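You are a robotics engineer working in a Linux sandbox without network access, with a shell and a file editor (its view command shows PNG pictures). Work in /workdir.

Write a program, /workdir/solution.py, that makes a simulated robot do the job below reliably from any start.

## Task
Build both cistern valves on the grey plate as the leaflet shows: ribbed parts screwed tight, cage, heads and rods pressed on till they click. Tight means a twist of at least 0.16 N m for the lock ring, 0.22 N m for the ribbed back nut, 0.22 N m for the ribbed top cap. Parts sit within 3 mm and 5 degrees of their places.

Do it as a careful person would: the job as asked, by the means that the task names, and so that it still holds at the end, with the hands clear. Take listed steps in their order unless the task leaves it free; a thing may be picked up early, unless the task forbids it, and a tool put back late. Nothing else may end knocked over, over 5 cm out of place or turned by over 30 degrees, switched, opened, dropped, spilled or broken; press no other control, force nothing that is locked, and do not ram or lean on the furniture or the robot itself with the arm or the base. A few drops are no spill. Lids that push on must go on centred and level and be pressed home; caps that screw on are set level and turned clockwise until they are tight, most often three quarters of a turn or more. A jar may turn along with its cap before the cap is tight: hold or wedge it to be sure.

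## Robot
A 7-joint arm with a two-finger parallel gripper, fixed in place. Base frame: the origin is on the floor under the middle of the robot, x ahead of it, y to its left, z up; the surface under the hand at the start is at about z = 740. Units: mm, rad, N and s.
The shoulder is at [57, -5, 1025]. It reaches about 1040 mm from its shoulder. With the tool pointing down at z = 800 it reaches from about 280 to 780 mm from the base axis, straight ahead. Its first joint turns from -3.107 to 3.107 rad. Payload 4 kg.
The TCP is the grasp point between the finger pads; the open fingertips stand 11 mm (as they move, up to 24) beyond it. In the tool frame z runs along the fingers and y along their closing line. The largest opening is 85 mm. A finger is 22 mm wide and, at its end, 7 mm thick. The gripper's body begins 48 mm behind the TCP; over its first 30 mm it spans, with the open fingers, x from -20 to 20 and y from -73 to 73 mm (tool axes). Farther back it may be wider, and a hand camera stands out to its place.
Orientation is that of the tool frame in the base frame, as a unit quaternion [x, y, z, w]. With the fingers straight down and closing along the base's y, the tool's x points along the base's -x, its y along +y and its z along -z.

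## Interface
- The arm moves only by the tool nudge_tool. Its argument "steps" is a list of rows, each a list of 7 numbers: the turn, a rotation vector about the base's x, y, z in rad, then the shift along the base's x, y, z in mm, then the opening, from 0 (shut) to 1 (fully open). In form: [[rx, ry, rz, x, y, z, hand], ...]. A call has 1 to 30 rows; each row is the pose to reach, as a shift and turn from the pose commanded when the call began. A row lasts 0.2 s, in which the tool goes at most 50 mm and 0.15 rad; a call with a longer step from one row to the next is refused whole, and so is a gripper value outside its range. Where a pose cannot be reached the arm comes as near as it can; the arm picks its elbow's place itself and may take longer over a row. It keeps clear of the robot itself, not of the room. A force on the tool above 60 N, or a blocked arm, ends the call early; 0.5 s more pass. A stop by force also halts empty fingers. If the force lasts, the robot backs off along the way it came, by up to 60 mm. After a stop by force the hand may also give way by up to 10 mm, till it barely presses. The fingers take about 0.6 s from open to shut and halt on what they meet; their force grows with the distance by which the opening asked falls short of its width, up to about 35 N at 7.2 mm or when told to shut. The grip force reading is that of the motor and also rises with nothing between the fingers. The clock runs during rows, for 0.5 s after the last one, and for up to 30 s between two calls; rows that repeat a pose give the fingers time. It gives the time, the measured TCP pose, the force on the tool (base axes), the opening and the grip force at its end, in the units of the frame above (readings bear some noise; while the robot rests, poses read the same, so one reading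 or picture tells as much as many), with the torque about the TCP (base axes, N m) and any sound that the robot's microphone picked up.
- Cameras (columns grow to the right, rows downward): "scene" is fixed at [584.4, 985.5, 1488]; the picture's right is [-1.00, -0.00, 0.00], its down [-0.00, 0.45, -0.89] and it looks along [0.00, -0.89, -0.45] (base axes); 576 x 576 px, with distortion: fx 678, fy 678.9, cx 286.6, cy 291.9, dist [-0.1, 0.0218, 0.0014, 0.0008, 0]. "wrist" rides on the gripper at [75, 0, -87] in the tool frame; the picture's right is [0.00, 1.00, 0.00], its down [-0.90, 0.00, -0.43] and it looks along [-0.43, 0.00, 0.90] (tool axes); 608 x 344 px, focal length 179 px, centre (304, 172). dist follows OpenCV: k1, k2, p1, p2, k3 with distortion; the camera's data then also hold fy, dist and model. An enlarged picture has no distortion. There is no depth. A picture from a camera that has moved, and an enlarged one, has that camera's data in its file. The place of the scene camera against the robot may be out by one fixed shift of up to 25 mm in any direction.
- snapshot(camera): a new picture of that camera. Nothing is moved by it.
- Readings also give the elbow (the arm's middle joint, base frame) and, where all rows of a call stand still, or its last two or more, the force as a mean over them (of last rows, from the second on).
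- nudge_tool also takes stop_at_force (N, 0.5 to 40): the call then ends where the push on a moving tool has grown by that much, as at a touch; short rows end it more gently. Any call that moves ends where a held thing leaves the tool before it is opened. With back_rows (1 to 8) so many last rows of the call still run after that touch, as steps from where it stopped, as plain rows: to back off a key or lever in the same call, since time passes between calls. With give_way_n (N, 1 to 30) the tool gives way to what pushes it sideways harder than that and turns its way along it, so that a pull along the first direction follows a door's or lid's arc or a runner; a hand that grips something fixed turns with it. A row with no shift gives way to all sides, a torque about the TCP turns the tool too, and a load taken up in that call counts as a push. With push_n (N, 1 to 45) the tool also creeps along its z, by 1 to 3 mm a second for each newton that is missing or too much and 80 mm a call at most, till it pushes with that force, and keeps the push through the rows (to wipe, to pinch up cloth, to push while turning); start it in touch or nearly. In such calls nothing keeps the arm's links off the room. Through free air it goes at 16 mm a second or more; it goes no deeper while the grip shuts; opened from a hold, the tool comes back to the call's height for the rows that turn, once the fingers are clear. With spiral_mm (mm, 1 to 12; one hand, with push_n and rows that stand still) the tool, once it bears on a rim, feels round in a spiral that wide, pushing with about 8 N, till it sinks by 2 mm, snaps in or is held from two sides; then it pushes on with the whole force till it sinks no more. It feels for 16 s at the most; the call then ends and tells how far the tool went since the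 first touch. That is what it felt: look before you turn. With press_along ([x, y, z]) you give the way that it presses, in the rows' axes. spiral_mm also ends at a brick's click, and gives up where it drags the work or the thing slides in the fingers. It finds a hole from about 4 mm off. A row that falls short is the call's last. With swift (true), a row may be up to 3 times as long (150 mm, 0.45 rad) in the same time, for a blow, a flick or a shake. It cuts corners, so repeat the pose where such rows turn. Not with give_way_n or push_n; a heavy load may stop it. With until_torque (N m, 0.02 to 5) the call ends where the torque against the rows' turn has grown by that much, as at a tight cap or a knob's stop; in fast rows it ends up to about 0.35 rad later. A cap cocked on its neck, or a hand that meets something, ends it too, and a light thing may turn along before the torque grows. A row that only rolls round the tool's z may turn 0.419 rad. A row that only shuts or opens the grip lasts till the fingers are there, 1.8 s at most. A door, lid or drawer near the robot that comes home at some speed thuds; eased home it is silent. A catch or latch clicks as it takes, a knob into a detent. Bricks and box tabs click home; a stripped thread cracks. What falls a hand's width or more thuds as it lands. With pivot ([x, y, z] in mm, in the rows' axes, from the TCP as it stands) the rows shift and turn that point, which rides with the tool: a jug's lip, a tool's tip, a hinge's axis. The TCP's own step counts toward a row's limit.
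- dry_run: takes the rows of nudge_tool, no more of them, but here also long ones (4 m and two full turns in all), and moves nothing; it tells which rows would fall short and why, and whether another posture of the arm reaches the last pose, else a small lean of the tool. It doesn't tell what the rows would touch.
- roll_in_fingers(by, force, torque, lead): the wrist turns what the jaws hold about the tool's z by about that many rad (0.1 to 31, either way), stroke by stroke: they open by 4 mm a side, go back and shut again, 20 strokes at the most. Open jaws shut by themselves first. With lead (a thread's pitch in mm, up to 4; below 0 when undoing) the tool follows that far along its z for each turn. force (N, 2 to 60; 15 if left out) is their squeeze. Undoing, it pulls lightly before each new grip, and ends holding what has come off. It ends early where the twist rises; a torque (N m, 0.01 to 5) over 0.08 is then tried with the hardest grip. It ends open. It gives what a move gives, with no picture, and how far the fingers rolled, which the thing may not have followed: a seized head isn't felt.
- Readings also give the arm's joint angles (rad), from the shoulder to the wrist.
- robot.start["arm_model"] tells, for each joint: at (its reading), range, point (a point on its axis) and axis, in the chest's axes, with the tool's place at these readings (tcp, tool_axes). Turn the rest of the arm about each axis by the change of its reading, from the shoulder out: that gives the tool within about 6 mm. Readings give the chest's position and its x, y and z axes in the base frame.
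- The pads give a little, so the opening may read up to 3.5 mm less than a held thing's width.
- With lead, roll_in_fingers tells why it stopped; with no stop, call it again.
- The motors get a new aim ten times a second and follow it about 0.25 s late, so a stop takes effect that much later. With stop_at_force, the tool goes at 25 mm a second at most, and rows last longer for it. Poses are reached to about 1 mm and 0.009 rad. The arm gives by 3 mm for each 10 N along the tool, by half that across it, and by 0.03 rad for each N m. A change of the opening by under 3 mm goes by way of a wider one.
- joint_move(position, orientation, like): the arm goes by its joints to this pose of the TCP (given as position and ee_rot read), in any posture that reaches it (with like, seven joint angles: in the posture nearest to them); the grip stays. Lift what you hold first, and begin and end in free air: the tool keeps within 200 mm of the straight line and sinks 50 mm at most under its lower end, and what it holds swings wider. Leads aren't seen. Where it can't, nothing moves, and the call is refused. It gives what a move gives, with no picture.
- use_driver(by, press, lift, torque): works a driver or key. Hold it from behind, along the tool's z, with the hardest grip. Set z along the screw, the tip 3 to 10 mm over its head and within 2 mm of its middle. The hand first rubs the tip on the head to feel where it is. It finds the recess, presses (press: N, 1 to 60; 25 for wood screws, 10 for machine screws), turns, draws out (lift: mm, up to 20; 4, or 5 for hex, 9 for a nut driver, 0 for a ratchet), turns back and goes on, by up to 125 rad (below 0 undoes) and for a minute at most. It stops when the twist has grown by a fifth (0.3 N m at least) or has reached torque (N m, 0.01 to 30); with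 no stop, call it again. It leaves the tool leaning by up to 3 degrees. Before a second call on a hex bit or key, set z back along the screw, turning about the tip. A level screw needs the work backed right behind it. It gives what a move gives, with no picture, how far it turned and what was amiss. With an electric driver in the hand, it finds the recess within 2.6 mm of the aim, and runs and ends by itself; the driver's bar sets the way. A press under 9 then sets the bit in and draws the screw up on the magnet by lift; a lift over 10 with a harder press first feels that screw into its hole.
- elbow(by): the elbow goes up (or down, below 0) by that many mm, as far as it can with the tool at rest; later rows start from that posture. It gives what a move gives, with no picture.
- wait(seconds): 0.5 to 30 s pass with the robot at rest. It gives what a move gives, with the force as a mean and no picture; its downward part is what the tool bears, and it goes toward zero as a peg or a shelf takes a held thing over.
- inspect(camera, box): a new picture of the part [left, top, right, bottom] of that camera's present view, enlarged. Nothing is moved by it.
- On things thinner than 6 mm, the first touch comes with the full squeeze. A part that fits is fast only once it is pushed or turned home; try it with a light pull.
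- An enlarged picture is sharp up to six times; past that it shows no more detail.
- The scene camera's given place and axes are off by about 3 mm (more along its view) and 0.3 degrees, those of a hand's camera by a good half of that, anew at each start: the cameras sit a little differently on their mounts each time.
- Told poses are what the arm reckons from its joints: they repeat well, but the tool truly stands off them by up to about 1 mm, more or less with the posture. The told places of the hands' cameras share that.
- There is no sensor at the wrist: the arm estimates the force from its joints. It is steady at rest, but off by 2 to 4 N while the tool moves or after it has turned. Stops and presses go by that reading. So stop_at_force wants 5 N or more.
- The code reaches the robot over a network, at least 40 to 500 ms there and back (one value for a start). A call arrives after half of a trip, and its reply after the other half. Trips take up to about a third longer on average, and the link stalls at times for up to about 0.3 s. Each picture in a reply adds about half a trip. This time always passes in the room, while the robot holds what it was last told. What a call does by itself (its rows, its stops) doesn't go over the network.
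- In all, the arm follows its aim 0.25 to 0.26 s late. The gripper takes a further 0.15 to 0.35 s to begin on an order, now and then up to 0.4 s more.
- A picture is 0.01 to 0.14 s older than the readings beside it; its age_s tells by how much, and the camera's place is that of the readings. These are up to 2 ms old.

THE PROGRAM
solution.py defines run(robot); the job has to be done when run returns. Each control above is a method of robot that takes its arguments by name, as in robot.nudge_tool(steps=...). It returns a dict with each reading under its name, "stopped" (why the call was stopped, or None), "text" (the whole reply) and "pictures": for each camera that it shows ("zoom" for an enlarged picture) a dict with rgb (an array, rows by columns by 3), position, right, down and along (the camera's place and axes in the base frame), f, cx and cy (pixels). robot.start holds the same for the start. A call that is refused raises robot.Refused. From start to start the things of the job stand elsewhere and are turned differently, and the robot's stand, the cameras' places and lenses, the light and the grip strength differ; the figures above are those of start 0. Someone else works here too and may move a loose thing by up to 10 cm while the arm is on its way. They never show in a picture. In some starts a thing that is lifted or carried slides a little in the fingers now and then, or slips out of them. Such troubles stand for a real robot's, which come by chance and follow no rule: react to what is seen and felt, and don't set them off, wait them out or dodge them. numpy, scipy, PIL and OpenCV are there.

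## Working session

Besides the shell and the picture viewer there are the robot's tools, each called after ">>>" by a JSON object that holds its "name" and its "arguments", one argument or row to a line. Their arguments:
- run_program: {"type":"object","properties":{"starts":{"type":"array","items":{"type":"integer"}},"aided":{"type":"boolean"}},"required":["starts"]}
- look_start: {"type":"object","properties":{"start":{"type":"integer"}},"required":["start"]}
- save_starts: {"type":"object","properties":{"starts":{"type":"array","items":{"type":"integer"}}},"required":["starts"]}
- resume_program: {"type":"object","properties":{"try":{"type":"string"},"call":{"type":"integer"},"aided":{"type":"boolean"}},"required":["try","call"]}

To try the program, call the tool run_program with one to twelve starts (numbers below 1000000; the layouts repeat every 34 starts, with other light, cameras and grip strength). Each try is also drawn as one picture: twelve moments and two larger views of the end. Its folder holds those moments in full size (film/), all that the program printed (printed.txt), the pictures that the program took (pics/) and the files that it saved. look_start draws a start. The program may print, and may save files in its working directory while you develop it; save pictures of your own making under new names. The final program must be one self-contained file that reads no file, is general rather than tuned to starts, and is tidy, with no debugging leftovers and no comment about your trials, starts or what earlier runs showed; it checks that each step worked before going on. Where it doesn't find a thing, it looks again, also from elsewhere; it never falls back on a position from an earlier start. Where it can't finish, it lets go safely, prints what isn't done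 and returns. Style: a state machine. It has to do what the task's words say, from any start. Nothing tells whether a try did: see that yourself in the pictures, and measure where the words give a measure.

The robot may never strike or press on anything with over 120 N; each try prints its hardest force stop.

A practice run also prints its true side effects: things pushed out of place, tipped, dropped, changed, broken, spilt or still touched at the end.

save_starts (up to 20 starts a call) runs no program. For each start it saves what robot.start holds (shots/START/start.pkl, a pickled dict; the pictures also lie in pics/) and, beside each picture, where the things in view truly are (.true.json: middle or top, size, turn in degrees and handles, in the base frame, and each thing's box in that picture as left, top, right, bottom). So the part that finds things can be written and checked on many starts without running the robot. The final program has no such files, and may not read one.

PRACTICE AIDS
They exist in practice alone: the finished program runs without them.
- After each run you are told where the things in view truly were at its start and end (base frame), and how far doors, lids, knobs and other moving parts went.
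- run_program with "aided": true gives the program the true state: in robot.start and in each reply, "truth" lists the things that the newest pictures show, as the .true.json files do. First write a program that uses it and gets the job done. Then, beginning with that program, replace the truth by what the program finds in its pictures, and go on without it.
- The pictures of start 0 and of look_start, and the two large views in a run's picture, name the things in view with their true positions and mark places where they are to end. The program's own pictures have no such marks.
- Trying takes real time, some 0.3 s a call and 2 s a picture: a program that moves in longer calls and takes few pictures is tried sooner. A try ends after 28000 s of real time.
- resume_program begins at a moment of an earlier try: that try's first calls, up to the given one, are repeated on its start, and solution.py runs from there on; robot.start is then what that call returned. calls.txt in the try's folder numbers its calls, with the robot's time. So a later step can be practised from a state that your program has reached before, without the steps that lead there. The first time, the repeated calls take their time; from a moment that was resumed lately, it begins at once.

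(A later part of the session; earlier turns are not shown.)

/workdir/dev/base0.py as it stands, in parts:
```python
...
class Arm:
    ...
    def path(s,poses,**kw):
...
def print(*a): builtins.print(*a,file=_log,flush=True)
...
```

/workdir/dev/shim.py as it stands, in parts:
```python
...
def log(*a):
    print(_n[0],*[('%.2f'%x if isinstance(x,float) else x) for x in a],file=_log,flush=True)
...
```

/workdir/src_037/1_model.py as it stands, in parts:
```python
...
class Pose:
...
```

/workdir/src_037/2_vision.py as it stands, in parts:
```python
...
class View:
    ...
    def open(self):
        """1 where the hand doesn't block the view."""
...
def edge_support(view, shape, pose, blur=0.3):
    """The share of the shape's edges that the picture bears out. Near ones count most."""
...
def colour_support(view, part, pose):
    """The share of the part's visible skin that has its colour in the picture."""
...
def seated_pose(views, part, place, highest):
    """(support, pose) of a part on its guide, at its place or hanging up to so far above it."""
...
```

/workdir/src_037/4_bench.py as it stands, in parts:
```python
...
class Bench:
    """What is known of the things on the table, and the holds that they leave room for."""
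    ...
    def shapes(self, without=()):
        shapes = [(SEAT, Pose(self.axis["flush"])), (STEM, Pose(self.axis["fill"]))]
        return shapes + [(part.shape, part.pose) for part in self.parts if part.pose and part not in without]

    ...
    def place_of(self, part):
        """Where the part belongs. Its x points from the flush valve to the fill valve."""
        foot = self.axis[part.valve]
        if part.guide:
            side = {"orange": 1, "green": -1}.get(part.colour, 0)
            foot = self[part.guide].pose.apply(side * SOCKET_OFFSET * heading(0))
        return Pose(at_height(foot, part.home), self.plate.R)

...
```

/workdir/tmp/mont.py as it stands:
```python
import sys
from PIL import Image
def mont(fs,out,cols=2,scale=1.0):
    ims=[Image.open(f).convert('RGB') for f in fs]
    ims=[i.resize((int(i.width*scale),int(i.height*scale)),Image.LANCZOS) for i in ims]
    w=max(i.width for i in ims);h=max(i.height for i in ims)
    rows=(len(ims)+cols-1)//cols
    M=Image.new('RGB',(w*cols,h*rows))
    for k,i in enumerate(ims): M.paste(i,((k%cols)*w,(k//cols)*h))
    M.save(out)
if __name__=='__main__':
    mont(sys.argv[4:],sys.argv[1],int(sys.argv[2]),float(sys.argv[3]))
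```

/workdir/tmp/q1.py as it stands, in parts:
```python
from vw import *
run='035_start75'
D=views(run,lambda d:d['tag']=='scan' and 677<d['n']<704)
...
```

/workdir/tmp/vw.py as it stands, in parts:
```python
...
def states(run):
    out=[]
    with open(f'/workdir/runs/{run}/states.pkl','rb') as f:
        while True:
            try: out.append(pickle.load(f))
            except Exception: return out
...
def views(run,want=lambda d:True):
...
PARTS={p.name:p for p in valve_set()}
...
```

>>> {"name": "run_program", "arguments": {
  "starts": [68,69,73,78,79,80,82,86]
}}

```text
start 68: the program ran to its end; ended at 1937 s after 798 calls; force stops 0; side effects: none; picture: runs/037_start68/film.png
truly, at the start (base frame, mm): flush seal middle [728.0, -267.0, 747.0], turned -31.0 degrees; overflow pipe middle [532.0, -157.0, 807.0], turned 49.0 degrees; weight ring middle [828.0, 34.0, 746.0], turned 113.0 degrees; yellow float middle [449.0, -137.0, 758.0], turned 77.0 degrees; rubber washer middle [560.0, -448.0, 744.0], turned -164.0 degrees; blue float middle [336.0, -304.0, 764.0], turned 171.0 degrees; inlet filter middle [186.0, -563.0, 758.0], turned -175.0 degrees; diaphragm plug middle [217.0, -519.0, 751.0], turned -55.0 degrees; valve cage middle [839.0, -227.0, 796.0], turned 45.0 degrees; lock ring middle [663.0, -113.0, 749.0], turned 167.0 degrees; rod head middle [893.0, -159.0, 758.0], turned 116.0 degrees; green push rod middle [674.0, -381.0, 768.0], turned -2.0 degrees; orange push rod middle [333.0, -668.0, 768.0], turned 141.0 degrees; ribbed back nut middle [191.0, -413.0, 748.0], turned 9.0 degrees; inlet head middle [430.0, -239.0, 764.0], turned 70.0 degrees; ribbed top cap middle [425.0, -461.0, 748.0], turned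 -170.0 degrees
truly, at the end (base frame, mm): overflow pipe middle [565.0, -283.0, 843.0], turned 29.0 degrees; weight ring middle [565.0, -283.0, 786.0], turned 62.0 degrees; yellow float middle [564.0, -283.0, 810.0], turned 59.0 degrees; rubber washer middle [491.0, -357.0, 764.0], turned -158.0 degrees; blue float middle [492.0, -358.0, 809.0], turned 179.0 degrees; diaphragm plug middle [491.0, -357.0, 907.0], turned 173.0 degrees; valve cage middle [566.0, -283.0, 820.0], turned 137.0 degrees; lock ring middle [566.0, -283.0, 870.0], turned -101.0 degrees; rod head middle [565.0, -283.0, 915.0], turned -134.0 degrees; green push rod middle [575.0, -273.0, 949.0], turned -2.0 degrees; orange push rod middle [555.0, -293.0, 949.0], turned 78.0 degrees; ribbed back nut middle [491.0, -357.0, 777.0], turned 15.0 degrees; inlet head middle [491.0, -357.0, 882.0], turned -96.0 degrees; ribbed top cap middle [491.0, -357.0, 900.0], turned 14.0 degrees
Both valves are built.

start 69: the program ran to its end; ended at 1705 s after 636 calls; force stops 0; side effects: none; picture: runs/037_start69/film.png
truly, at the start (base frame, mm): flush seal middle [176.0, 589.0, 747.0], turned -155.0 degrees; overflow pipe middle [255.0, 683.0, 807.0], turned -69.0 degrees; weight ring middle [33.0, 695.0, 746.0], turned 91.0 degrees; yellow float middle [259.0, 399.0, 758.0], turned -37.0 degrees; rubber washer middle [487.0, 498.0, 744.0], turned -89.0 degrees; blue float middle [462.0, 370.0, 764.0], turned -152.0 degrees; inlet filter middle [404.0, 592.0, 758.0], turned -109.0 degrees; diaphragm plug middle [529.0, 157.0, 751.0], turned 155.0 degrees; valve cage middle [190.0, 460.0, 796.0], turned 157.0 degrees; lock ring middle [202.0, 787.0, 749.0], turned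 -4.0 degrees; rod head middle [112.0, 852.0, 758.0], turned -154.0 degrees; green push rod middle [426.0, 159.0, 768.0], turned 28.0 degrees; orange push rod middle [351.0, 368.0, 768.0], turned -49.0 degrees; ribbed back nut middle [501.0, 224.0, 748.0], turned -117.0 degrees; inlet head middle [684.0, 232.0, 764.0], turned 68.0 degrees; ribbed top cap middle [624.0, 186.0, 748.0], turned -158.0 degrees
truly, at the end (base frame, mm): overflow pipe middle [318.0, 530.0, 843.0], turned -82.0 degrees; weight ring middle [318.0, 531.0, 786.0], turned 65.0 degrees; yellow float middle [318.0, 530.0, 810.0], turned -68.0 degrees; rubber washer middle [393.0, 456.0, 764.0], turned -50.0 degrees; blue float middle [393.0, 457.0, 809.0], turned -141.0 degrees; diaphragm plug middle [393.0, 455.0, 907.0], turned 80.0 degrees; valve cage middle [318.0, 530.0, 820.0], turned -122.0 degrees; lock ring middle [318.0, 530.0, 870.0], turned 77.0 degrees; rod head middle [318.0, 530.0, 915.0], turned -45.0 degrees; green push rod middle [308.0, 540.0, 949.0], turned 72.0 degrees; orange push rod middle [328.0, 520.0, 949.0], turned 58.0 degrees; ribbed back nut middle [392.0, 456.0, 777.0], turned -110.0 degrees; inlet head middle [393.0, 456.0, 882.0], turned -3.0 degrees; ribbed top cap middle [393.0, 456.0, 900.0], turned 104.0 degrees
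Both valves are built.

start 73: the program ran to its end; ended at 1632 s after 686 calls; force stops 0; side effects: none; picture: runs/037_start73/film.png
truly, at the start (base frame, mm): flush seal middle [656.0, -497.0, 747.0], turned 6.0 degrees; overflow pipe middle [767.0, -59.0, 807.0], turned 80.0 degrees; weight ring middle [629.0, -259.0, 746.0], turned -13.0 degrees; yellow float middle [572.0, -191.0, 758.0], turned 5.0 degrees; rubber washer middle [377.0, -398.0, 744.0], turned -77.0 degrees; blue float middle [360.0, -301.0, 764.0], turned 79.0 degrees; inlet filter middle [564.0, -514.0, 758.0], turned 17.0 degrees; diaphragm plug middle [284.0, -474.0, 751.0], turned -137.0 degrees; valve cage middle [755.0, -215.0, 796.0], turned -27.0 degrees; lock ring middle [431.0, -204.0, 749.0], turned 10.0 degrees; rod head middle [637.0, -75.0, 758.0], turned 118.0 degrees; green push rod middle [323.0, -433.0, 768.0], turned 95.0 degrees; orange push rod middle [219.0, -778.0, 768.0], turned -10.0 degrees; ribbed back nut middle [491.0, -295.0, 748.0], turned 93.0 degrees; inlet head middle [247.0, -672.0, 764.0], turned 79.0 degrees; ribbed top cap middle [120.0, -550.0, 748.0], turned -71.0 degrees
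truly, at the end (base frame, mm): overflow pipe middle [566.0, -353.0, 843.0], turned 11.0 degrees; weight ring middle [567.0, -353.0, 786.0], turned -59.0 degrees; yellow float middle [566.0, -353.0, 810.0], turned -41.0 degrees; rubber washer middle [491.0, -427.0, 764.0], turned -11.0 degrees; blue float middle [491.0, -428.0, 809.0], turned 80.0 degrees; diaphragm plug middle [492.0, -428.0, 906.0], turned -132.0 degrees; valve cage middle [566.0, -354.0, 820.0], turned 86.0 degrees; lock ring middle [566.0, -354.0, 870.0], turned 132.0 degrees; rod head middle [566.0, -353.0, 915.0], turned -136.0 degrees; green push rod middle [576.0, -344.0, 949.0], turned 120.0 degrees; orange push rod middle [556.0, -363.0, 949.0], turned -46.0 degrees; ribbed back nut middle [491.0, -428.0, 777.0], turned 70.0 degrees; inlet head middle [491.0, -428.0, 882.0], turned 78.0 degrees; ribbed top cap middle [491.0, -428.0, 900.0], turned -87.0 degrees
Both valves are built.

start 78: the program ran to its end; ended at 1971 s after 740 calls; force stops 0; side effects: none; picture: runs/037_start78/film.png
truly, at the start (base frame, mm): flush seal middle [682.0, -249.0, 747.0], turned -30.0 degrees; overflow pipe middle [336.0, -172.0, 807.0], turned -72.0 degrees; weight ring middle [585.0, -7.0, 746.0], turned -30.0 degrees; yellow float middle [671.0, 125.0, 758.0], turned -114.0 degrees; rubber washer middle [426.0, -458.0, 744.0], turned 63.0 degrees; blue float middle [171.0, -425.0, 764.0], turned 105.0 degrees; inlet filter middle [387.0, -565.0, 758.0], turned 144.0 degrees; diaphragm plug middle [243.0, -390.0, 751.0], turned 7.0 degrees; valve cage middle [833.0, 3.0, 796.0], turned 78.0 degrees; lock ring middle [530.0, -110.0, 749.0], turned 96.0 degrees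; rod head middle [637.0, -161.0, 758.0], turned 174.0 degrees; green push rod middle [640.0, -388.0, 768.0], turned -168.0 degrees; orange push rod middle [316.0, -487.0, 758.0], turned 12.0 degrees; ribbed back nut middle [532.0, -448.0, 748.0], turned -171.0 degrees; inlet head middle [571.0, -376.0, 764.0], turned -161.0 degrees; ribbed top cap middle [105.0, -508.0, 748.0], turned -126.0 degrees
truly, at the end (base frame, mm): overflow pipe middle [530.0, -248.0, 843.0], turned -79.0 degrees; weight ring middle [530.0, -248.0, 786.0], turned -78.0 degrees; yellow float middle [529.0, -248.0, 810.0], turned -159.0 degrees; rubber washer middle [456.0, -322.0, 764.0], turned 66.0 degrees; blue float middle [456.0, -322.0, 809.0], turned 138.0 degrees; diaphragm plug middle [456.0, -322.0, 906.0], turned 124.0 degrees; valve cage middle [530.0, -248.0, 820.0], turned -173.0 degrees; lock ring middle [530.0, -248.0, 870.0], turned -139.0 degrees; rod head middle [530.0, -248.0, 915.0], turned -135.0 degrees; green push rod middle [540.0, -238.0, 949.0], turned 72.0 degrees; orange push rod middle [520.0, -258.0, 949.0], turned 123.0 degrees; ribbed back nut middle [456.0, -322.0, 777.0], turned 125.0 degrees; inlet head middle [456.0, -322.0, 882.0], turned -64.0 degrees; ribbed top cap middle [456.0, -322.0, 900.0], turned -6.0 degrees
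Both valves are built.

start 79: the program ran to its end; ended at 1909 s after 713 calls; force stops 0; side effects: none; picture: runs/037_start79/film.png
truly, at the start (base frame, mm): flush seal middle [703.0, -248.0, 747.0], turned -130.0 degrees; overflow pipe middle [600.0, -270.0, 807.0], turned 95.0 degrees; weight ring middle [655.0, -338.0, 746.0], turned -135.0 degrees; yellow float middle [369.0, -480.0, 758.0], turned -16.0 degrees; rubber washer middle [579.0, -577.0, 744.0], turned -163.0 degrees; blue float middle [277.0, -614.0, 764.0], turned -133.0 degrees; inlet filter middle [444.0, -556.0, 758.0], turned 0.0 degrees; diaphragm plug middle [248.0, -493.0, 751.0], turned -167.0 degrees; valve cage middle [664.0, -48.0, 796.0], turned 113.0 degrees; lock ring middle [583.0, -136.0, 749.0], turned -31.0 degrees; rod head middle [784.0, -36.0, 758.0], turned 98.0 degrees; green push rod middle [441.0, -700.0, 768.0], turned 104.0 degrees; orange push rod middle [296.0, -454.0, 768.0], turned 29.0 degrees; ribbed back nut middle [425.0, -303.0, 748.0], turned -129.0 degrees; inlet head middle [173.0, -695.0, 764.0], turned -109.0 degrees; ribbed top cap middle [352.0, -375.0, 748.0], turned 155.0 degrees
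truly, at the end (base frame, mm): overflow pipe middle [565.0, -353.0, 843.0], turned 87.0 degrees; weight ring middle [565.0, -354.0, 786.0], turned -179.0 degrees; yellow float middle [565.0, -353.0, 810.0], turned 3.0 degrees; rubber washer middle [491.0, -429.0, 764.0], turned -170.0 degrees; blue float middle [492.0, -429.0, 809.0], turned -115.0 degrees; diaphragm plug middle [490.0, -428.0, 907.0], turned 71.0 degrees; valve cage middle [566.0, -354.0, 820.0], turned 173.0 degrees; lock ring middle [566.0, -354.0, 870.0], turned 38.0 degrees; rod head middle [565.0, -353.0, 915.0], turned -136.0 degrees; green push rod middle [575.0, -343.0, 949.0], turned 129.0 degrees; orange push rod middle [555.0, -363.0, 949.0], turned 134.0 degrees; ribbed back nut middle [491.0, -428.0, 777.0], turned -117.0 degrees; inlet head middle [491.0, -428.0, 882.0], turned 116.0 degrees; ribbed top cap middle [491.0, -428.0, 900.0], turned -30.0 degrees
Both valves are built.

start 80: the program ran to its end; ended at 1911 s after 730 calls; force stops 0; side effects: none; picture: runs/037_start80/film.png
truly, at the start (base frame, mm): flush seal middle [697.0, -295.0, 747.0], turned -163.0 degrees; overflow pipe middle [699.0, 40.0, 807.0], turned -8.0 degrees; weight ring middle [610.0, -84.0, 746.0], turned -169.0 degrees; yellow float middle [661.0, -437.0, 758.0], turned -13.0 degrees; rubber washer middle [560.0, -503.0, 744.0], turned -43.0 degrees; blue float middle [180.0, -601.0, 764.0], turned 10.0 degrees; inlet filter middle [394.0, -333.0, 758.0], turned -39.0 degrees; diaphragm plug middle [317.0, -347.0, 751.0], turned -134.0 degrees; valve cage middle [659.0, -167.0, 796.0], turned 12.0 degrees; lock ring middle [763.0, -41.0, 749.0], turned -160.0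 degrees; rod head middle [885.0, -50.0, 758.0], turned -148.0 degrees; green push rod middle [445.0, -756.0, 768.0], turned -85.0 degrees; orange push rod middle [546.0, -234.0, 768.0], turned 24.0 degrees; ribbed back nut middle [439.0, -398.0, 748.0], turned 56.0 degrees; inlet head middle [303.0, -717.0, 764.0], turned -140.0 degrees; ribbed top cap middle [309.0, -455.0, 748.0], turned 117.0 degrees
truly, at the end (base frame, mm): overflow pipe middle [600.0, -318.0, 843.0], turned -34.0 degrees; weight ring middle [600.0, -318.0, 786.0], turned 180.0 degrees; yellow float middle [600.0, -319.0, 810.0], turned -3.0 degrees; rubber washer middle [527.0, -393.0, 764.0], turned -103.0 degrees; blue float middle [527.0, -392.0, 809.0], turned 51.0 degrees; diaphragm plug middle [526.0, -393.0, 907.0], turned -57.0 degrees; valve cage middle [601.0, -318.0, 820.0], turned 58.0 degrees; lock ring middle [601.0, -318.0, 870.0], turned -131.0 degrees; rod head middle [600.0, -318.0, 915.0], turned -135.0 degrees; green push rod middle [610.0, -308.0, 949.0], turned -52.0 degrees; orange push rod middle [590.0, -328.0, 949.0], turned 177.0 degrees; ribbed back nut middle [527.0, -393.0, 777.0], turned 173.0 degrees; inlet head middle [526.0, -393.0, 882.0], turned -46.0 degrees; ribbed top cap middle [526.0, -393.0, 900.0], turned 178.0 degrees
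Both valves are built.

start 82: the program ran to its end; ended at 2133 s after 920 calls; force stops 0; side effects: none; picture: runs/037_start82/film.png
truly, at the start (base frame, mm): flush seal middle [503.0, 419.0, 747.0], turned -148.0 degrees; overflow pipe middle [411.0, 208.0, 807.0], turned 17.0 degrees; weight ring middle [188.0, 527.0, 746.0], turned -32.0 degrees; yellow float middle [274.0, 673.0, 758.0], turned 61.0 degrees; rubber washer middle [808.0, 144.0, 744.0], turned 34.0 degrees; blue float middle [506.0, 95.0, 764.0], turned -129.0 degrees; inlet filter middle [719.0, 281.0, 758.0], turned 132.0 degrees; diaphragm plug middle [621.0, -28.0, 751.0], turned 78.0 degrees; valve cage middle [272.0, 357.0, 796.0], turned 94.0 degrees; lock ring middle [421.0, 514.0, 749.0], turned -157.0 degrees; rod head middle [325.0, 264.0, 758.0], turned -39.0 degrees; green push rod middle [707.0, 339.0, 768.0], turned -5.0 degrees; orange push rod middle [451.0, 168.0, 768.0], turned 0.0 degrees; ribbed back nut middle [842.0, -39.0, 748.0], turned 80.0 degrees; inlet head middle [673.0, 145.0, 764.0], turned -178.0 degrees; ribbed top cap middle [711.0, 18.0, 748.0], turned -2.0 degrees
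truly, at the end (base frame, mm): overflow pipe middle [459.0, 318.0, 843.0], turned 16.0 degrees; weight ring middle [459.0, 318.0, 786.0], turned 102.0 degrees; yellow float middle [460.0, 318.0, 810.0], turned 14.0 degrees; rubber washer middle [535.0, 244.0, 764.0], turned 55.0 degrees; blue float middle [534.0, 245.0, 809.0], turned -111.0 degrees; diaphragm plug middle [534.0, 243.0, 907.0], turned 92.0 degrees; valve cage middle [460.0, 318.0, 820.0], turned -176.0 degrees; lock ring middle [460.0, 318.0, 870.0], turned -73.0 degrees; rod head middle [459.0, 318.0, 915.0], turned -45.0 degrees; green push rod middle [449.0, 328.0, 949.0], turned 150.0 degrees; orange push rod middle [469.0, 309.0, 949.0], turned -52.0 degrees; ribbed back nut middle [534.0, 244.0, 777.0], turned 59.0 degrees; inlet head middle [534.0, 244.0, 882.0], turned -177.0 degrees; ribbed top cap middle [534.0, 243.0, 900.0], turned -11.0 degrees; rod stand middle [687.0, 258.0, 750.0], turned -55.0 degrees
Both valves are built.

start 86: the program ran to its end; ended at 1862 s after 707 calls; force stops 1, the hardest at 60 N; side effects: none; picture: runs/037_start86/film.png
truly, at the start (base frame, mm): flush seal middle [353.0, 248.0, 747.0], turned -105.0 degrees; overflow pipe middle [271.0, 470.0, 807.0], turned -138.0 degrees; weight ring middle [279.0, 563.0, 746.0], turned 57.0 degrees; yellow float middle [183.0, 513.0, 758.0], turned 7.0 degrees; rubber washer middle [387.0, 441.0, 744.0], turned -144.0 degrees; blue float middle [532.0, 152.0, 764.0], turned 111.0 degrees; inlet filter middle [597.0, 373.0, 758.0], turned 171.0 degrees; diaphragm plug middle [660.0, 25.0, 751.0], turned -16.0 degrees; valve cage middle [575.0, 506.0, 796.0], turned -126.0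 degrees; lock ring middle [470.0, 597.0, 749.0], turned 159.0 degrees; rod head middle [180.0, 640.0, 758.0], turned -130.0 degrees; green push rod middle [735.0, 70.0, 768.0], turned -30.0 degrees; orange push rod middle [402.0, 309.0, 768.0], turned 128.0 degrees; ribbed back nut middle [473.0, 104.0, 748.0], turned 156.0 degrees; inlet head middle [640.0, 94.0, 764.0], turned 46.0 degrees; ribbed top cap middle [821.0, 272.0, 748.0], turned -36.0 degrees
truly, at the end (base frame, mm): overflow pipe middle [460.0, 388.0, 843.0], turned 172.0 degrees; weight ring middle [460.0, 388.0, 786.0], turned 12.0 degrees; yellow float middle [460.0, 389.0, 810.0], turned -40.0 degrees; rubber washer middle [534.0, 315.0, 764.0], turned 135.0 degrees; blue float middle [534.0, 315.0, 809.0], turned 130.0 degrees; diaphragm plug middle [533.0, 314.0, 907.0], turned -167.0 degrees; valve cage middle [460.0, 389.0, 820.0], turned 0.0 degrees; lock ring middle [460.0, 389.0, 870.0], turned -139.0 degrees; rod head middle [460.0, 388.0, 915.0], turned -45.0 degrees; green push rod middle [450.0, 398.0, 949.0], turned 13.0 degrees; orange push rod middle [470.0, 379.0, 949.0], turned 163.0 degrees; ribbed back nut middle [534.0, 315.0, 777.0], turned 164.0 degrees; inlet head middle [534.0, 314.0, 882.0], turned -109.0 degrees; ribbed top cap middle [534.0, 314.0, 900.0], turned 128.0 degrees
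Both valves are built.
```

```bash
cd /workdir; sed -i "s/| uniq | sed/| grep -v 'REFUSED joint_move' | uniq | sed/" tmp/E; for s in 68 69 73 78 79 80 82 86; do echo "#### $s"; tmp/E 037_start$s | cut -c1-110 | head -50; done; grep -n -i 'force' runs/037_start86/log.txt | grep -v 'stop_at_force\|mean force' | cut -c1-400 | head
```

```text
#### 68
230 == APPROACH blue float 2 c0
233 == SEARCH blue float 1 c0
261 tumbled blue float [264.24 -337.16 764.05] 0.73 0.00 
261 == APPROACH blue float 3 c0
270 == RECOVER blue float 1 c0
272 == SEARCH blue float 1 c0
300 tumbled blue float [265.14 -338.11 764.05] 0.73 0.00 
300 == APPROACH blue float 4 c0
598 twist 0.23
608 == TIGHTEN_CAP ribbed top cap 2 c2
622 twist -0.17
632 == TIGHTEN_CAP ribbed top cap 3 c2
646 twist -0.26
656 == TIGHTEN_CAP ribbed top cap 4 c2
670 twist 0.05
680 == TIGHTEN_CAP ribbed top cap 5 c2
694 twist 0.59
798 END
#### 69
74 == LINE_UP flush seal 2 c0
528 twist 0.71
634 END
#### 73
73 == RECOVER flush seal 1 c0
75 == SEARCH flush seal 1 c0
109 tumbled flush seal [656.99 -496.84 747. ] 0.77 0.00 
109 == APPROACH flush seal 2 c0
583 twist 0.79
686 END
#### 78
43 == SEARCH rubber washer 1 c0
76 tumbled rubber washer [425.17 -459.36 744.5 ] 0.75 0.00 
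83 tumbled orange push rod [318. -501. 767.] 0.75 57.29 
133 == APPROACH ribbed back nut 2 c0
136 == SEARCH ribbed back nut 1 c0
170 tumbled ribbed back nut [525.35 -385.98 748.25] 0.62 0.00 
170 == APPROACH ribbed back nut 3 c0
176 hidden
615 twist 0.39
625 == TIGHTEN_CAP ribbed top cap 2 c2
639 twist 0.34
740 END
#### 79
92 == RECOVER ribbed back nut 1 c0
94 == SEARCH ribbed back nut 1 c0
123 tumbled ribbed back nut [424.37 -303.1 748.25] 0.62 0.00 
123 == APPROACH ribbed back nut 2 c0
566 twist 0.76
594 == RECOVER rod head 1 c2
596 == SEARCH rod head 1 c2
624 tumbled rod head [638.18 -284.74 758. ] 0.70 0.00 
624 == APPROACH rod head 2 c2
713 END
#### 80
49 == APPROACH rubber washer 2 c0
52 == SEARCH rubber washer 1 c0
86 tumbled rubber washer [613. -456.86 744.5 ] 0.76 0.00 
86 == APPROACH rubber washer 3 c0
484 == TIGHTEN_RING lock ring 2 c1
600 twist 0.21
610 == TIGHTEN_CAP ribbed top cap 2 c2
624 twist 0.72
730 END
#### 82
42 == SURVEY None 2 c0
65 == CALIBRATE None 2 c0
81 == SEARCH rubber washer 1 c0
113 tumbled rubber washer [809.15 144.22 744.5 ] 0.76 0.00 
120 tumbled orange push rod [452.04 169.46 768. ] 0.59 0.00 
158 == LINE_UP flush seal 2 c0
354 == APPROACH weight ring 2 c0
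357 == SEARCH weight ring 1 c0
388 tumbled weight ring [127.64 521.9 746. ] 0.66 0.00 
388 == APPROACH weight ring 3 c0
398 == RECOVER weight ring 1 c0
400 == SEARCH_GUIDE weight ring 1 c0
409 == APPROACH weight ring 4 c0
414 hidden
416 hidden
418 == SEARCH weight ring 1 c0
450 tumbled weight ring [410.62 556.29 746. ] 0.67 0.00 
450 == APPROACH weight ring 5 c0
458 == RECOVER weight ring 2 c0
460 == SEARCH weight ring 1 c0
492 tumbled weight ring [411.53 556.57 746. ] 0.66 0.00 
492 == APPROACH weight ring 6 c0
505 == CHECK weight ring 2 c0
694 == LINE_UP diaphragm plug 2 c2
769 twist 0.43
779 == TIGHTEN_CAP ribbed top cap 2 c2
793 twist 1.17
852 == ALIGN rod head 1 c3
858 == CHECK rod head 3 c3
908 END
#### 86
420 == TIGHTEN_RING lock ring 2 c1
541 twist 0.13
551 == TIGHTEN_CAP ribbed top cap 2 c2
565 twist 0.32
575 == TIGHTEN_CAP ribbed top cap 3 c2
589 twist 0.88
650 == ALIGN rod head 1 c3
656 == CHECK rod head 3 c3
705 END
588:420   > nudge {'push_n': 33, 'n': 18, 'last': [0.0, 0.0, -0.9, 0.0, 0.0, 0.0, 0.42]} [456.7, 384.6, 902.5] F [-1.7, 0.7, 3.5] T [-0.27, -0.11, 0.14] w 35.60 0.10 q3,6,7 [0.02, 1.07, -0.31] t 1128.60 stopped in row 18: the force on the tool passed its limit at 60 N (the readings are from after the stop); the commanded pose is now the measured one 
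```

```bash
cd /workdir && tmp/S 037_start82 20 82 | grep -v found | cut -c1-260; tmp/S 037_start82 392 420 | cut -c1-150; tmp/L 037_start86 415 436 210; python3 tmp/mont.py tmp/a.png 4 0.7 runs/037_start82/v040[0-9]_*check.jpg
```

```text
26 rectangle (101.0, 55.0) 0.89291525 (([489., 288., 740.]), 2.345)
26 rectangle (70.0, 28.0) 0.88985795 (([684., 258., 740.]), 2.205)
26 == CALIBRATE None 1 clicks 0 real 65
42 cal [1.04 -1.75 -1.55] [0.2 -0.06 -0.04] [460.26 319.29 740. ] [524.41 248.55 740. ] 95.49 {'flush': ([452.29, 325.54, 740. ]), 'fill': ([525.71, 250.46, 740. ])} 0.29
42 == SURVEY None 2 clicks 0 real 105
65 rectangle (101.0, 55.0) 0.8894552 (([495., 282., 740.]), 2.345)
65 rectangle (70.0, 28.0) 0.89362496 (([684., 258., 740.]), 2.205)
65 == CALIBRATE None 2 clicks 0 real 150
81 cal [0.28 -1.68 -1.46] [0.19 0.07 0.03] [460.3 319.18 740. ] [534.36 244.92 740. ] 104.88 {'flush': ([458.29, 319.54, 740. ]), 'fill': ([531.71, 244.46, 740. ])} 0.50
81 rectangle (101.0, 55.0) 0.9117771 (([495., 285., 740.]), 2.345)
81 rectangle (70.0, 28.0) 0.8853744 (([687., 258., 740.]), 2.205)
81 == CHOOSE None 1 clicks 0 real 217
81 == SEARCH rubber washer 1 clicks 0 real 217
393 loose weight ring 0.60 [0.18 0.19 0. ] 
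395 == CARRY weight ring 1 clicks 0 real 857
398 == RECOVER weight ring 1 clicks 0 real 862
400 == SEARCH_GUIDE weight ring 1 clicks 0 real 865
405 check weight ring 0.31 [0.49 0.38 0. ] 
405 check weight ring 0.31 [0.49 0.38 0. ] 
405 == CHECK weight ring 1 clicks 0 real 875
409 check weight ring 0.20 [-0.05 0.65 4.37] 
409 check weight ring 0.20 [-0.05 0.65 4.37] 
409 == APPROACH weight ring 4 clicks 0 real 883
409 hold 55.76 ((37.420785140295116, 62), 0.7999999999999998, ([1.01, 1.12, 0. , 1.08, 0.57, 1.55, -2.49]))
414 hidden
414 == PICK weight ring 3 clicks 0 real 898
416 hidden
418 == SEARCH weight ring 1 clicks 0 real 905
415   > nudge {n:5,last:[0,0,0,1.24,1.21,10.12,0.42]} [459.2,387.6,909.9] F [-3.2,1.6,-2.0] T [-0.28,-0.37,-0.05] w 36.10 0.00 q3,6,7 [0.55,1.2,-2.09] t 1114.50  
416   > nudge {n:21,last:[0,0,2.38,0,0,0,0.42]} [459.1,387.6,909.5] F [-1.2,0.4,0.8] T [-0.03,-0.16,0.27] w 36.10 0.10 q3,6,7 [-0.06,1.15,-0.03] t 1119.50  
416 rub 12 4.75 foot 119.93 sunk 0.40 twist 0
416 == TIGHTEN_RING lock ring 1 clicks 1 real 1083
417   > nudge {n:2,last:[0,0,0,0,0,0,0.42]} [459.0,387.7,909.6] F [-1.05,0.27,0.7] T [0.02,-0.16,0.24] w 36.10 0.10 q3,6,7 [-0.06,1.15,-0.03] t 1120.80  
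418   > nudge {n:5,last:[0,0,0.45,0,0,0,0.42]} [458.9,388.1,910.1] F [-0.4,-0.7,-0.4] T [0.06,0.03,-0.02] w 36.10 0.10 q3,6,7 [-0.17,1.15,0.36] t 1122.70  
419   > nudge {n:4,last:[0,0,0,0,0,-7.0,0.42]} [458.8,388.3,902.9] F [-0.3,-0.3,0.8] T [0.01,-0.04,0.17] w 36.10 0.00 q3,6,7 [-0.17,1.13,0.36] t 1124.30  
420   > nudge {push_n:33,n:18,last:[0,0,-0.9,0,0,0,0.42]} [456.7,384.6,902.5] F [-1.7,0.7,3.5] T [-0.27,-0.11,0.14] w 35.60 0.10 q3,6,7 [0.02,1.07,-0.31] t 1128.60 stopped in row 18:the force on the tool passed
420 == TIGHTEN_RING lock ring 2 clicks 1 real 1096
421   > nudge {n:3,last:[0,0,0,0,0,60,0.42]} [456.7,384.0,960.8] F [0.4,0.1,-1.9] T [0.09,0.1,-0.06] w 35.60 0.00 q3,6,7 [0.02,1.22,-0.32] t 1130.00  
422   > joint {} [460.1,388.7,962.5] F [-1.1,0.5,0.5] T [-0.22,-0.12,0.11] w 35.60 0.00 q3,6,7 [0.01,1.28,0.01] t 1132.00  
423   > nudge {saf:14,n:4,last:[0,0,0,0,0,-51.4,0.42]} [459.2,388.7,910.7] F [0,1.1,1.3] T [-0.03,0.01,0.02] w 35.20 0.10 q3,6,7 [0.01,1.15,0.01] t 1135.10  
424   > nudge {n:5,last:[0,0,0.45,0,0,0,0.42]} [459.3,388.8,910.7] F [-0.1,0.6,0.5] T [0.05,0.07,0.01] w 35.60 0.00 q3,6,7 [-0.11,1.15,0.4] t 1136.90  
425   > nudge {n:4,last:[0,0,0,0,0,-7.0,0.42]} [459.5,388.8,903.7] F [0.2,0.5,-0.5] T [0.12,0.02,0.08] w 35.60 0.00 q3,6,7 [-0.11,1.13,0.39] t 1138.50  
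426   > nudge {push_n:33,n:18,last:[0,0,-0.9,0,0,0,0.42]} [456.5,384.1,900.6] F [4.1,2.3,34.3] T [0.17,0.03,0.35] w 39.60 8.80 q3,6,7 [0.11,1.06,-0.37] t 1143.00  
427   > wait {seconds:0.5} [456.5,384.0,900.6] F [3.82,2.3,34.37] T [0.19,-0.01,0.24] w 39.60 9.10 q3,6,7 [0.11,1.06,-0.37] t 1144.30  
428   > wait {seconds:0.5} [456.5,384.0,900.6] F [3.7,2.52,34.86] T [0.16,0,0.2] w 39.60 9.30 q3,6,7 [0.11,1.06,-0.37] t 1145.70  
429   > wait {seconds:0.5} [456.5,384.0,900.6] F [3.68,2.61,35.05] T [0.16,-0.02,0.15] w 39.60 8.90 q3,6,7 [0.11,1.06,-0.37] t 1147.00  
430   > nudge {push_n:1,n:8,last:[0,0,0,0,0,0,0.42]} [458.5,387.3,902.1] F [0.27,-0.11,9.83] T [0.09,0.03,0.06] w 35.20 0.00 q3,6,7 [0.12,1.13,-0.38] t 1149.50  
431   > nudge {n:4,last:[0,0,0,0.81,0.78,8.28,0.42]} [458.3,387.8,902.7] F [1.4,0.1,-0.2] T [0.1,0.16,0.02] w 35.20 0.10 q3,6,7 [0.12,1.13,-0.38] t 1150.70 stopped in row 3:the held thing left the tool; the com
432   > nudge {n:4,last:[0,0,-0,1.14,0.96,7.4,0.42]} [459.7,388.7,910.9] F [0.3,0.4,-1.4] T [0.12,-0.04,-0.12] w 35.60 0.20 q3,6,7 [0.12,1.16,-0.39] t 1152.40  
433   > wait {seconds:0.5} [459.6,388.6,910.7] F [0.39,0.46,-1.36] T [0.14,-0.03,-0.11] w 35.60 0.10 q3,6,7 [0.12,1.16,-0.39] t 1153.70  
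434   > wait {seconds:0.5} [459.6,388.6,910.7] F [0.47,0.49,-1.36] T [0.15,-0.05,-0.11] w 35.60 0.00 q3,6,7 [0.12,1.16,-0.39] t 1155.10  
435   > wait {seconds:0.5} [459.6,388.6,910.7] F [0.47,0.52,-1.16] T [0.14,-0.02,-0.12] w 35.60 0.10 q3,6,7 [0.12,1.16,-0.39] t 1156.40  
436   > nudge {n:5,last:[0,0,0.45,0,0,0,0.42]} [459.4,388.6,910.8] F [1.6,1.2,1.3] T [0.1,0.15,-0.06] w 35.60 0.00 q3,6,7 [0,1.15,0.0] t 1158.20  
436 rub 33 0.90 foot 118.93 sunk 1.00 twist 0.35
436 == CHECK lock ring 1 clicks 1 real 1142
```

```bash
cd /workdir && tmp/L 037_start68 560 705 200 | grep -v 'wait\|joint' | grep 'push_n\|rub\|twist\|==' | cut -c1-200
```

```text
560   > nudge {push_n:12,n:27,last:[0,0,1.53,0,0,0,0.38]} [490.1,-355.9,936.2] F [0.2,0.3,13.0] T [0.08,-0.34,0.15] w 32.50 1.20 q3,6,7 [0.71,1.27,-2.03] t 1341.20  
561   > nudge {push_n:1,n:8,last:[0,0,0,0,0,0,0.38]} [489.9,-356.0,936.4] F [-1.26,0.09,3.46] T [0.08,-0.26,0.14] w 32.00 0.40 q3,6,7 [0.71,1.29,-2.03] t 1343.40  
563 rub 12 4.75 foot 156.63 sunk 1.80 twist 0
567   > nudge {push_n:12,n:27,last:[0,0,1.53,0,0,0,0.38]} [490.1,-356.1,934.2] F [2.1,-1.5,11.9] T [-0.11,-0.31,0.24] w 32.50 2.10 q3,6,7 [0.75,1.27,-2.0] t 1366.10  
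568   > nudge {push_n:1,n:8,last:[0,0,0,0,0,0,0.38]} [490.2,-356.2,934.5] F [0.09,0.49,3.33] T [-0.11,-0.22,0.23] w 32.00 0.10 q3,6,7 [0.74,1.3,-2.01] t 1368.30  
570 rub 12 4.75 foot 154.63 sunk 2.00 twist 0
574   > nudge {push_n:12,n:27,last:[0,0,1.53,0,0,0,0.38]} [490.4,-356.1,932.3] F [-0.3,0,12.8] T [0.06,-0.43,0.15] w 32.50 1.60 q3,6,7 [0.77,1.28,-1.99] t 1391.00  
575   > nudge {push_n:1,n:8,last:[0,0,0,0,0,0,0.38]} [490.4,-356.0,932.5] F [-1.87,-0.21,3.93] T [0.19,-0.44,0.09] w 32.00 0.60 q3,6,7 [0.77,1.3,-2.0] t 1393.20  
577 rub 12 4.75 foot 152.73 sunk 1.90 twist 0
581   > nudge {push_n:12,n:27,last:[0,0,1.53,0,0,0,0.38]} [489.8,-355.1,932.3] F [-1.2,0,12.1] T [0.13,-0.24,0.18] w 32.50 1.60 q3,6,7 [0.79,1.28,-1.99] t 1415.90  
582   > nudge {push_n:1,n:8,last:[0,0,0,0,0,0,0.38]} [490.5,-355.6,932.0] F [-2.65,0.95,4.16] T [0.08,-0.19,0.14] w 32.50 1.40 q3,6,7 [0.79,1.3,-1.99] t 1418.10  
584 rub 12 4.75 foot 152.73 sunk 0.00 twist 0
584 == TIGHTEN_CAP ribbed top cap 1 clicks 2 real 1473
590   > nudge {push_n:27,n:29,last:[-0.18,0.05,-0.8,3.82,4.62,-0.54,0.0]} [496.5,-350.2,912.2] F [-18.5,-19.5,-0.1] T [-0.22,-0.02,0.57] w 48.00 40.80 q3,6,7 [0.3,1.19,-0.45] t 1439.90  
594   > nudge {push_n:1,n:12,last:[0.14,-0.11,-0,-3.82,-4.62,0.54,0.0]} [490.5,-356.9,913.3] F [-3.92,-0.48,0.89] T [-0.2,0.05,0.11] w 48.00 40.00 q3,6,7 [0.22,1.18,-0.3] t 1446.30  
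598 twist 0.23
605   > nudge {push_n:15,n:27,last:[0,0,1.53,0,0,0,0.38]} [490,-355.9,932.2] F [-1.0,-1.8,17.8] T [0.28,-0.66,0.13] w 32.80 3.20 q3,6,7 [0.65,1.24,-2.05] t 1471.70  
606   > nudge {push_n:1,n:8,last:[0,0,0,0,0,0,0.38]} [490.7,-356.7,932.5] F [-2.84,0.36,4.94] T [-0.03,-0.65,0.0] w 32.00 0.60 q3,6,7 [0.65,1.27,-2.06] t 1474.00  
608 rub 15 4.75 foot 152.63 sunk 0.37 twist 0
608 == TIGHTEN_CAP ribbed top cap 2 clicks 2 real 1549
614   > nudge {push_n:27,n:29,last:[-0.18,0.05,-0.8,3.82,4.62,-0.54,0.0]} [498.5,-354.5,914.1] F [-11.0,-23.1,-0.9] T [-0.77,0.18,-0.04] w 46.80 37.80 q3,6,7 [0.3,1.18,-0.48] t 1495.90  
618   > nudge {push_n:1,n:12,last:[0.14,-0.11,-0,-3.82,-4.62,0.54,0.0]} [491.8,-360.8,914.5] F [0.92,-4.03,0.53] T [-0.33,0.25,0.09] w 46.80 37.50 q3,6,7 [0.21,1.17,-0.3] t 1502.30  
622 twist -0.17
629   > nudge {push_n:15,n:27,last:[0,0,1.53,0,0,0,0.38]} [490.3,-355.0,932.2] F [-0.8,-0.2,16.6] T [0,-0.51,0.35] w 32.50 2.10 q3,6,7 [0.64,1.24,-2.06] t 1528.70  
630   > nudge {push_n:1,n:8,last:[0,0,0,0,0,0,0.38]} [491.3,-355.9,932.4] F [-2.24,0.4,4.64] T [-0.07,-0.51,0.19] w 31.50 0.20 q3,6,7 [0.64,1.27,-2.06] t 1530.90  
632 rub 15 4.75 foot 152.63 sunk 0.37 twist 0
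632 == TIGHTEN_CAP ribbed top cap 3 clicks 2 real 1608
638   > nudge {push_n:27,n:29,last:[-0.18,0.05,-0.8,3.82,4.62,-0.54,0.0]} [496.5,-351.7,912.8] F [-17.9,-20.1,0.5] T [-0.17,-0.25,-0.12] w 47.50 40.60 q3,6,7 [0.29,1.19,-0.47] t 1553.10  
642   > nudge {push_n:1,n:12,last:[0.14,-0.11,-0,-3.82,-4.62,0.54,0.0]} [491.0,-357.5,913.3] F [-2.6,-1.42,-0.53] T [-0.22,0.08,0.01] w 46.80 38.70 q3,6,7 [0.2,1.18,-0.3] t 1559.50  
646 twist -0.26
653   > nudge {push_n:15,n:27,last:[0,0,1.53,0,0,0,0.38]} [490.5,-355.8,932.1] F [-1.6,-2.5,16.9] T [0.3,-0.67,0.44] w 32.80 3.60 q3,6,7 [0.64,1.24,-2.05] t 1585.20  
654   > nudge {push_n:1,n:8,last:[0,0,0,0,0,0,0.38]} [491.1,-356.6,932.4] F [-3.19,-0.53,4.52] T [0.12,-0.44,0.27] w 32.00 0.10 q3,6,7 [0.64,1.27,-2.06] t 1587.40  
656 rub 15 4.75 foot 152.53 sunk 0.47 twist 0
656 == TIGHTEN_CAP ribbed top cap 4 clicks 2 real 1671
662   > nudge {push_n:27,n:29,last:[-0.18,0.05,-0.8,3.82,4.62,-0.54,0.0]} [497.0,-353.1,913.7] F [-17.0,-19.7,1.1] T [-0.09,-0.23,0.4] w 48.50 40.50 q3,6,7 [0.29,1.18,-0.47] t 1609.90  
666   > nudge {push_n:1,n:12,last:[0.14,-0.11,-0,-3.82,-4.62,0.54,0.0]} [491.1,-358.4,913.6] F [-2.31,-0.92,1.26] T [-0.06,0.05,0.17] w 48.50 41.00 q3,6,7 [0.2,1.17,-0.3] t 1616.30  
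670 twist 0.05
677   > nudge {push_n:15,n:27,last:[0,0,1.53,0,0,0,0.38]} [490.3,-355.7,932.3] F [-1.5,1.3,17.8] T [0.01,-0.41,0.22] w 32.50 2.00 q3,6,7 [0.65,1.25,-2.05] t 1642.30  
678   > nudge {push_n:1,n:8,last:[0,0,0,0,0,0,0.38]} [490.8,-356.4,932.4] F [-2.64,1.23,5.24] T [-0.07,-0.42,0.14] w 32.00 0.00 q3,6,7 [0.65,1.27,-2.06] t 1644.50  
680 rub 15 4.75 foot 152.73 sunk 0.27 twist 0
680 == TIGHTEN_CAP ribbed top cap 5 clicks 2 real 1747
686   > nudge {push_n:27,n:29,last:[-0.18,0.05,-0.8,3.82,4.62,-0.54,0.0]} [499.5,-356.1,914.3] F [-9.5,-27.6,-0.7] T [-0.4,0.55,0.55] w 48.00 40.40 q3,6,7 [0.3,1.18,-0.46] t 1666.80  
690   > nudge {push_n:1,n:12,last:[0.14,-0.11,-0,-3.82,-4.62,0.54,0.0]} [492.5,-361.1,914.6] F [2.85,-5.87,0.11] T [-0.14,0.38,0.03] w 48.00 40.80 q3,6,7 [0.21,1.17,-0.3] t 1673.20  
694 twist 0.59
701   > nudge {push_n:15,n:27,last:[0,0,1.53,0,0,0,0.38]} [490.4,-355.5,932.1] F [-0.9,0.4,16.7] T [-0.12,-0.51,0.49] w 32.00 2.30 q3,6,7 [0.66,1.24,-2.04] t 1699.70  
702   > nudge {push_n:1,n:8,last:[0,0,0,0,0,0,0.38]} [490.7,-356.1,932.4] F [-3.01,0.31,4.94] T [0.01,-0.54,0.39] w 31.50 0.60 q3,6,7 [0.66,1.27,-2.05] t 1702.00  
704 rub 15 4.75 foot 152.53 sunk 0.47 twist 0
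704 == CHECK ribbed top cap 1 clicks 2 real 1828
```

```bash
cd /workdir && cat > tmp/cap.py <<'EOF'
import glob,re,sys
for pat in sys.argv[1:]:
  for f in sorted(glob.glob(f'/workdir/runs/{pat}*/log.txt')):
    out=[]
    for l in open(f):
        m=re.match(r'\d+ (rubbed|wedged|eased) ribbed top cap REL (\S+) base (\S+)',l)
        if m and m[1]!='eased': out.append('%s%.0f'%(m[1][0].upper() if m[1]=='wedged' else '',float(m[2])))
        m=re.match(r'\d+ twist (\S+)',l)
        if m: out.append('(%s)'%m[1])
    if out: print(f.split('/')[3],' '.join(out[2:]))
EOF
python3 tmp/cap.py 029 030 031 032 033
```

```text
029_start1 (-0.10) (0.00) (-0.21) (0.00) (0.20) (0.15) (0.15) (-0.07) (-0.06) (-0.06) (-0.10) (-0.08) (0.18) (0.38) (0.15) (0.00) (-0.02) (-0.10) (0.03) (0.09) (0.09) (0.14) (0.05) (0.21) (0.12) (0.07) (0.24) (0.21) (0.09) (0.18) (0.13) (0.07) (0.11) (-0.08) (0.26) (0.26) 243 6 121 235 128 W116 (0.42)
029_start10 (0.45) 104 198 293 28 4 W343 (0.63)
029_start11 (0.08) (0.09) (-0.15) (-0.08) (-0.07) (0.21) (0.07) (-0.02) (-0.29) (0.18) 343 85 189 297 235 W220 (0.42)
029_start13 271 13 118 56 W32 (0.22) W31 (0.50)
029_start18 (0.03) (0.21) (-0.06) (0.15) (-0.01) (0.07) (0.06) (0.22) 6 118 229 352 258 W249 (0.15) W243 (0.45)
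029_start2 (0.48) (0.08) (0.33) (0.29) (0.37) (0.20) 229 356 84 181 W135 (-0.14) W110 (0.48)
029_start3 (0.17) (0.33) 327 59 151 241 232 W213 (0.44)
029_start7 (-0.20) (-0.01) (-0.00) (-0.09) (-0.08) (-0.17) (0.29) 265 15 127 238 146 W136 (0.27)
029_start8 238 343 88 202 127 W113 (0.31)
029_start9 (0.04) (0.16) (-0.03) (0.12) (0.02) (0.20) (-0.08) (0.12) (-0.07) (-0.04) (0.06) (0.15) (0.05) (-0.21) (-0.05) (0.10) (0.04) (-0.03) (-0.01) (0.05) (0.17) (-0.09) (0.07) (0.31) (0.09) (-0.13) (0.07) (-0.12) (0.16) (0.10) (-0.08) (0.11) (-0.14) (0.03) (-0.09) (0.15) (0.15) (-0.06) (0.15) (0.18) (0.26) (-0.08) (0.30) 326 58 153 249 228 W213 (0.53)
030_start3 213 W212 (0.85) 211 W210 (0.82) 210 W208 (0.63) 209 W208 (0.62) 207
031_start0 53 146 115 W92 (0.76) 92
031_start10 265 357 346 W330 (0.60) 331
031_start12 225 333 245 W231 (0.29) 232 W230 (0.35) 231
031_start14 100 201 174 W153 (0.62) 154
031_start16 182 285 241 W222 (0.51) 221
031_start17 281 17 346 W328 (0.03) 328 W322 (0.98) 322
031_start5 127 218 212 W195 (1.10) 196
032_start47 352 90 50 W28 (0.73) 29
033_start38 28 117 108 W92 (0.39) 93 W84 (0.69) 84
033_start41 308 71 331 330 W316 (0.17) 315 W310 (1.03) 311
033_start53 130 220 216 W199 (0.45) 200
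```

View /workdir/tmp/a.png

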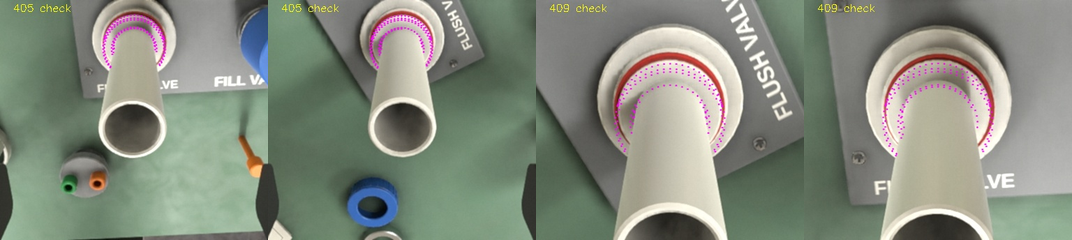

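```bash
cd /workdir/tmp && cat > q7.py <<'EOF'
from vw import *
import multiprocessing as mp, os
runs=sys.argv[1:] or sorted(os.path.basename(d) for d in glob.glob('/workdir/runs/03[57]_*'))
def one(run):
    out=[]; D=views(run,lambda d:d['tag']=='check'); names=list(PARTS); plate=Pose(*states(run)[-1]['plate'])
    last={}
    for a,b in zip(D[::2],D[1::2]): last[a['name']]=(a,b)
    for n,(a,b) in last.items():
        if run=='035_start75' and n=='orange push rod': continue
        vs=[a.pop('view'),b.pop('view')]
        B=Bench(); B.axis=a['axis']; B.plate=plate
        for p in B.parts: p.pose=a['parts'][p.name][0] and Pose(*a['parts'][p.name][0])
        B[n].pose=a['pose']
        for v in vs: v.screens=B.shapes()
        nxt=[m for m in names[names.index(n)+1:] if PARTS[m].valve==PARTS[n].valve][:1]
        for k,m in enumerate([n]+nxt):
            part=B[m]; s,P=seated_pose(vs,part,B.place_of(part),22)
            out.append((m,k,s,np.mean([edge_support(v,part.shape,P) for v in vs]),np.mean([colour_support(v,part,P) for v in vs])))
    return out
R=sum(mp.Pool(2).map(one,runs,1),[])
for n in PARTS:
    txt='%-16s'%n
    for k in (0,1):
        a=np.array([r[2:] for r in R if r[:2]==(n,k)])
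        if len(a): txt+=' | '+('there ','absent ')[k]+'  '.join('%.2f-%.2f'%(a[:,j].min(),a[:,j].max()) for j in range(3))
    print(txt)
EOF
time python3 q7.py
```

```text
rubber washer    | there 0.41-0.61  0.44-0.61  0.93-0.99
flush seal       | there 0.48-0.63  0.50-0.63  0.95-0.99
ribbed back nut  | there 0.46-0.59  0.51-0.64  0.83-0.93 | absent 0.05-0.08  0.15-0.24  0.27-0.43
overflow pipe    | there 0.46-0.63  0.52-0.67  0.86-0.98 | absent 0.06-0.15  0.08-0.18  0.67-0.87
blue float       | there 0.43-0.66  0.47-0.70  0.87-0.96 | absent 0.00-0.00  0.04-0.08  0.00-0.00
weight ring      | there 0.47-0.62  0.49-0.64  0.91-0.99 | absent 0.10-0.35  0.11-0.35  0.86-0.98
inlet filter     | there 0.33-0.57  0.48-0.72  0.60-0.79 | absent 0.00-0.00  0.10-0.13  0.00-0.00
yellow float     | there 0.43-0.62  0.49-0.68  0.85-0.96 | absent 0.00-0.00  0.10-0.16  0.00-0.00
inlet head       | there 0.31-0.54  0.33-0.56  0.77-0.97 | absent 0.00-0.04  0.02-0.09  0.08-0.31
valve cage       | there 0.28-0.42  0.33-0.50  0.73-0.91 | absent 0.03-0.05  0.07-0.10  0.42-0.61
lock ring        | there 0.39-0.56  0.42-0.58  0.85-0.97 | absent 0.00-0.00  0.07-0.23  0.00-0.05
diaphragm plug   | there 0.45-0.64  0.48-0.64  0.96-1.00 | absent 0.00-0.00  0.04-0.18  0.00-0.00
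ribbed top cap   | there 0.33-0.57  0.48-0.69  0.71-0.84 | absent 0.01-0.03  0.06-0.13  0.12-0.26
rod head         | there 0.33-0.56  0.43-0.65  0.72-0.87 | absent 0.02-0.03  0.04-0.08  0.31-0.45
green push rod   | there 0.41-0.60  0.52-0.70  0.75-0.91 | absent 0.00-0.01  0.03-0.07  0.00-0.34
orange push rod  | there 0.39-0.61  0.56-0.71  0.71-0.94 | absent 0.00-0.01  0.03-0.07  0.03-0.28
real	3m13.179s
user	6m19.179s
sys	0m1.303s
```

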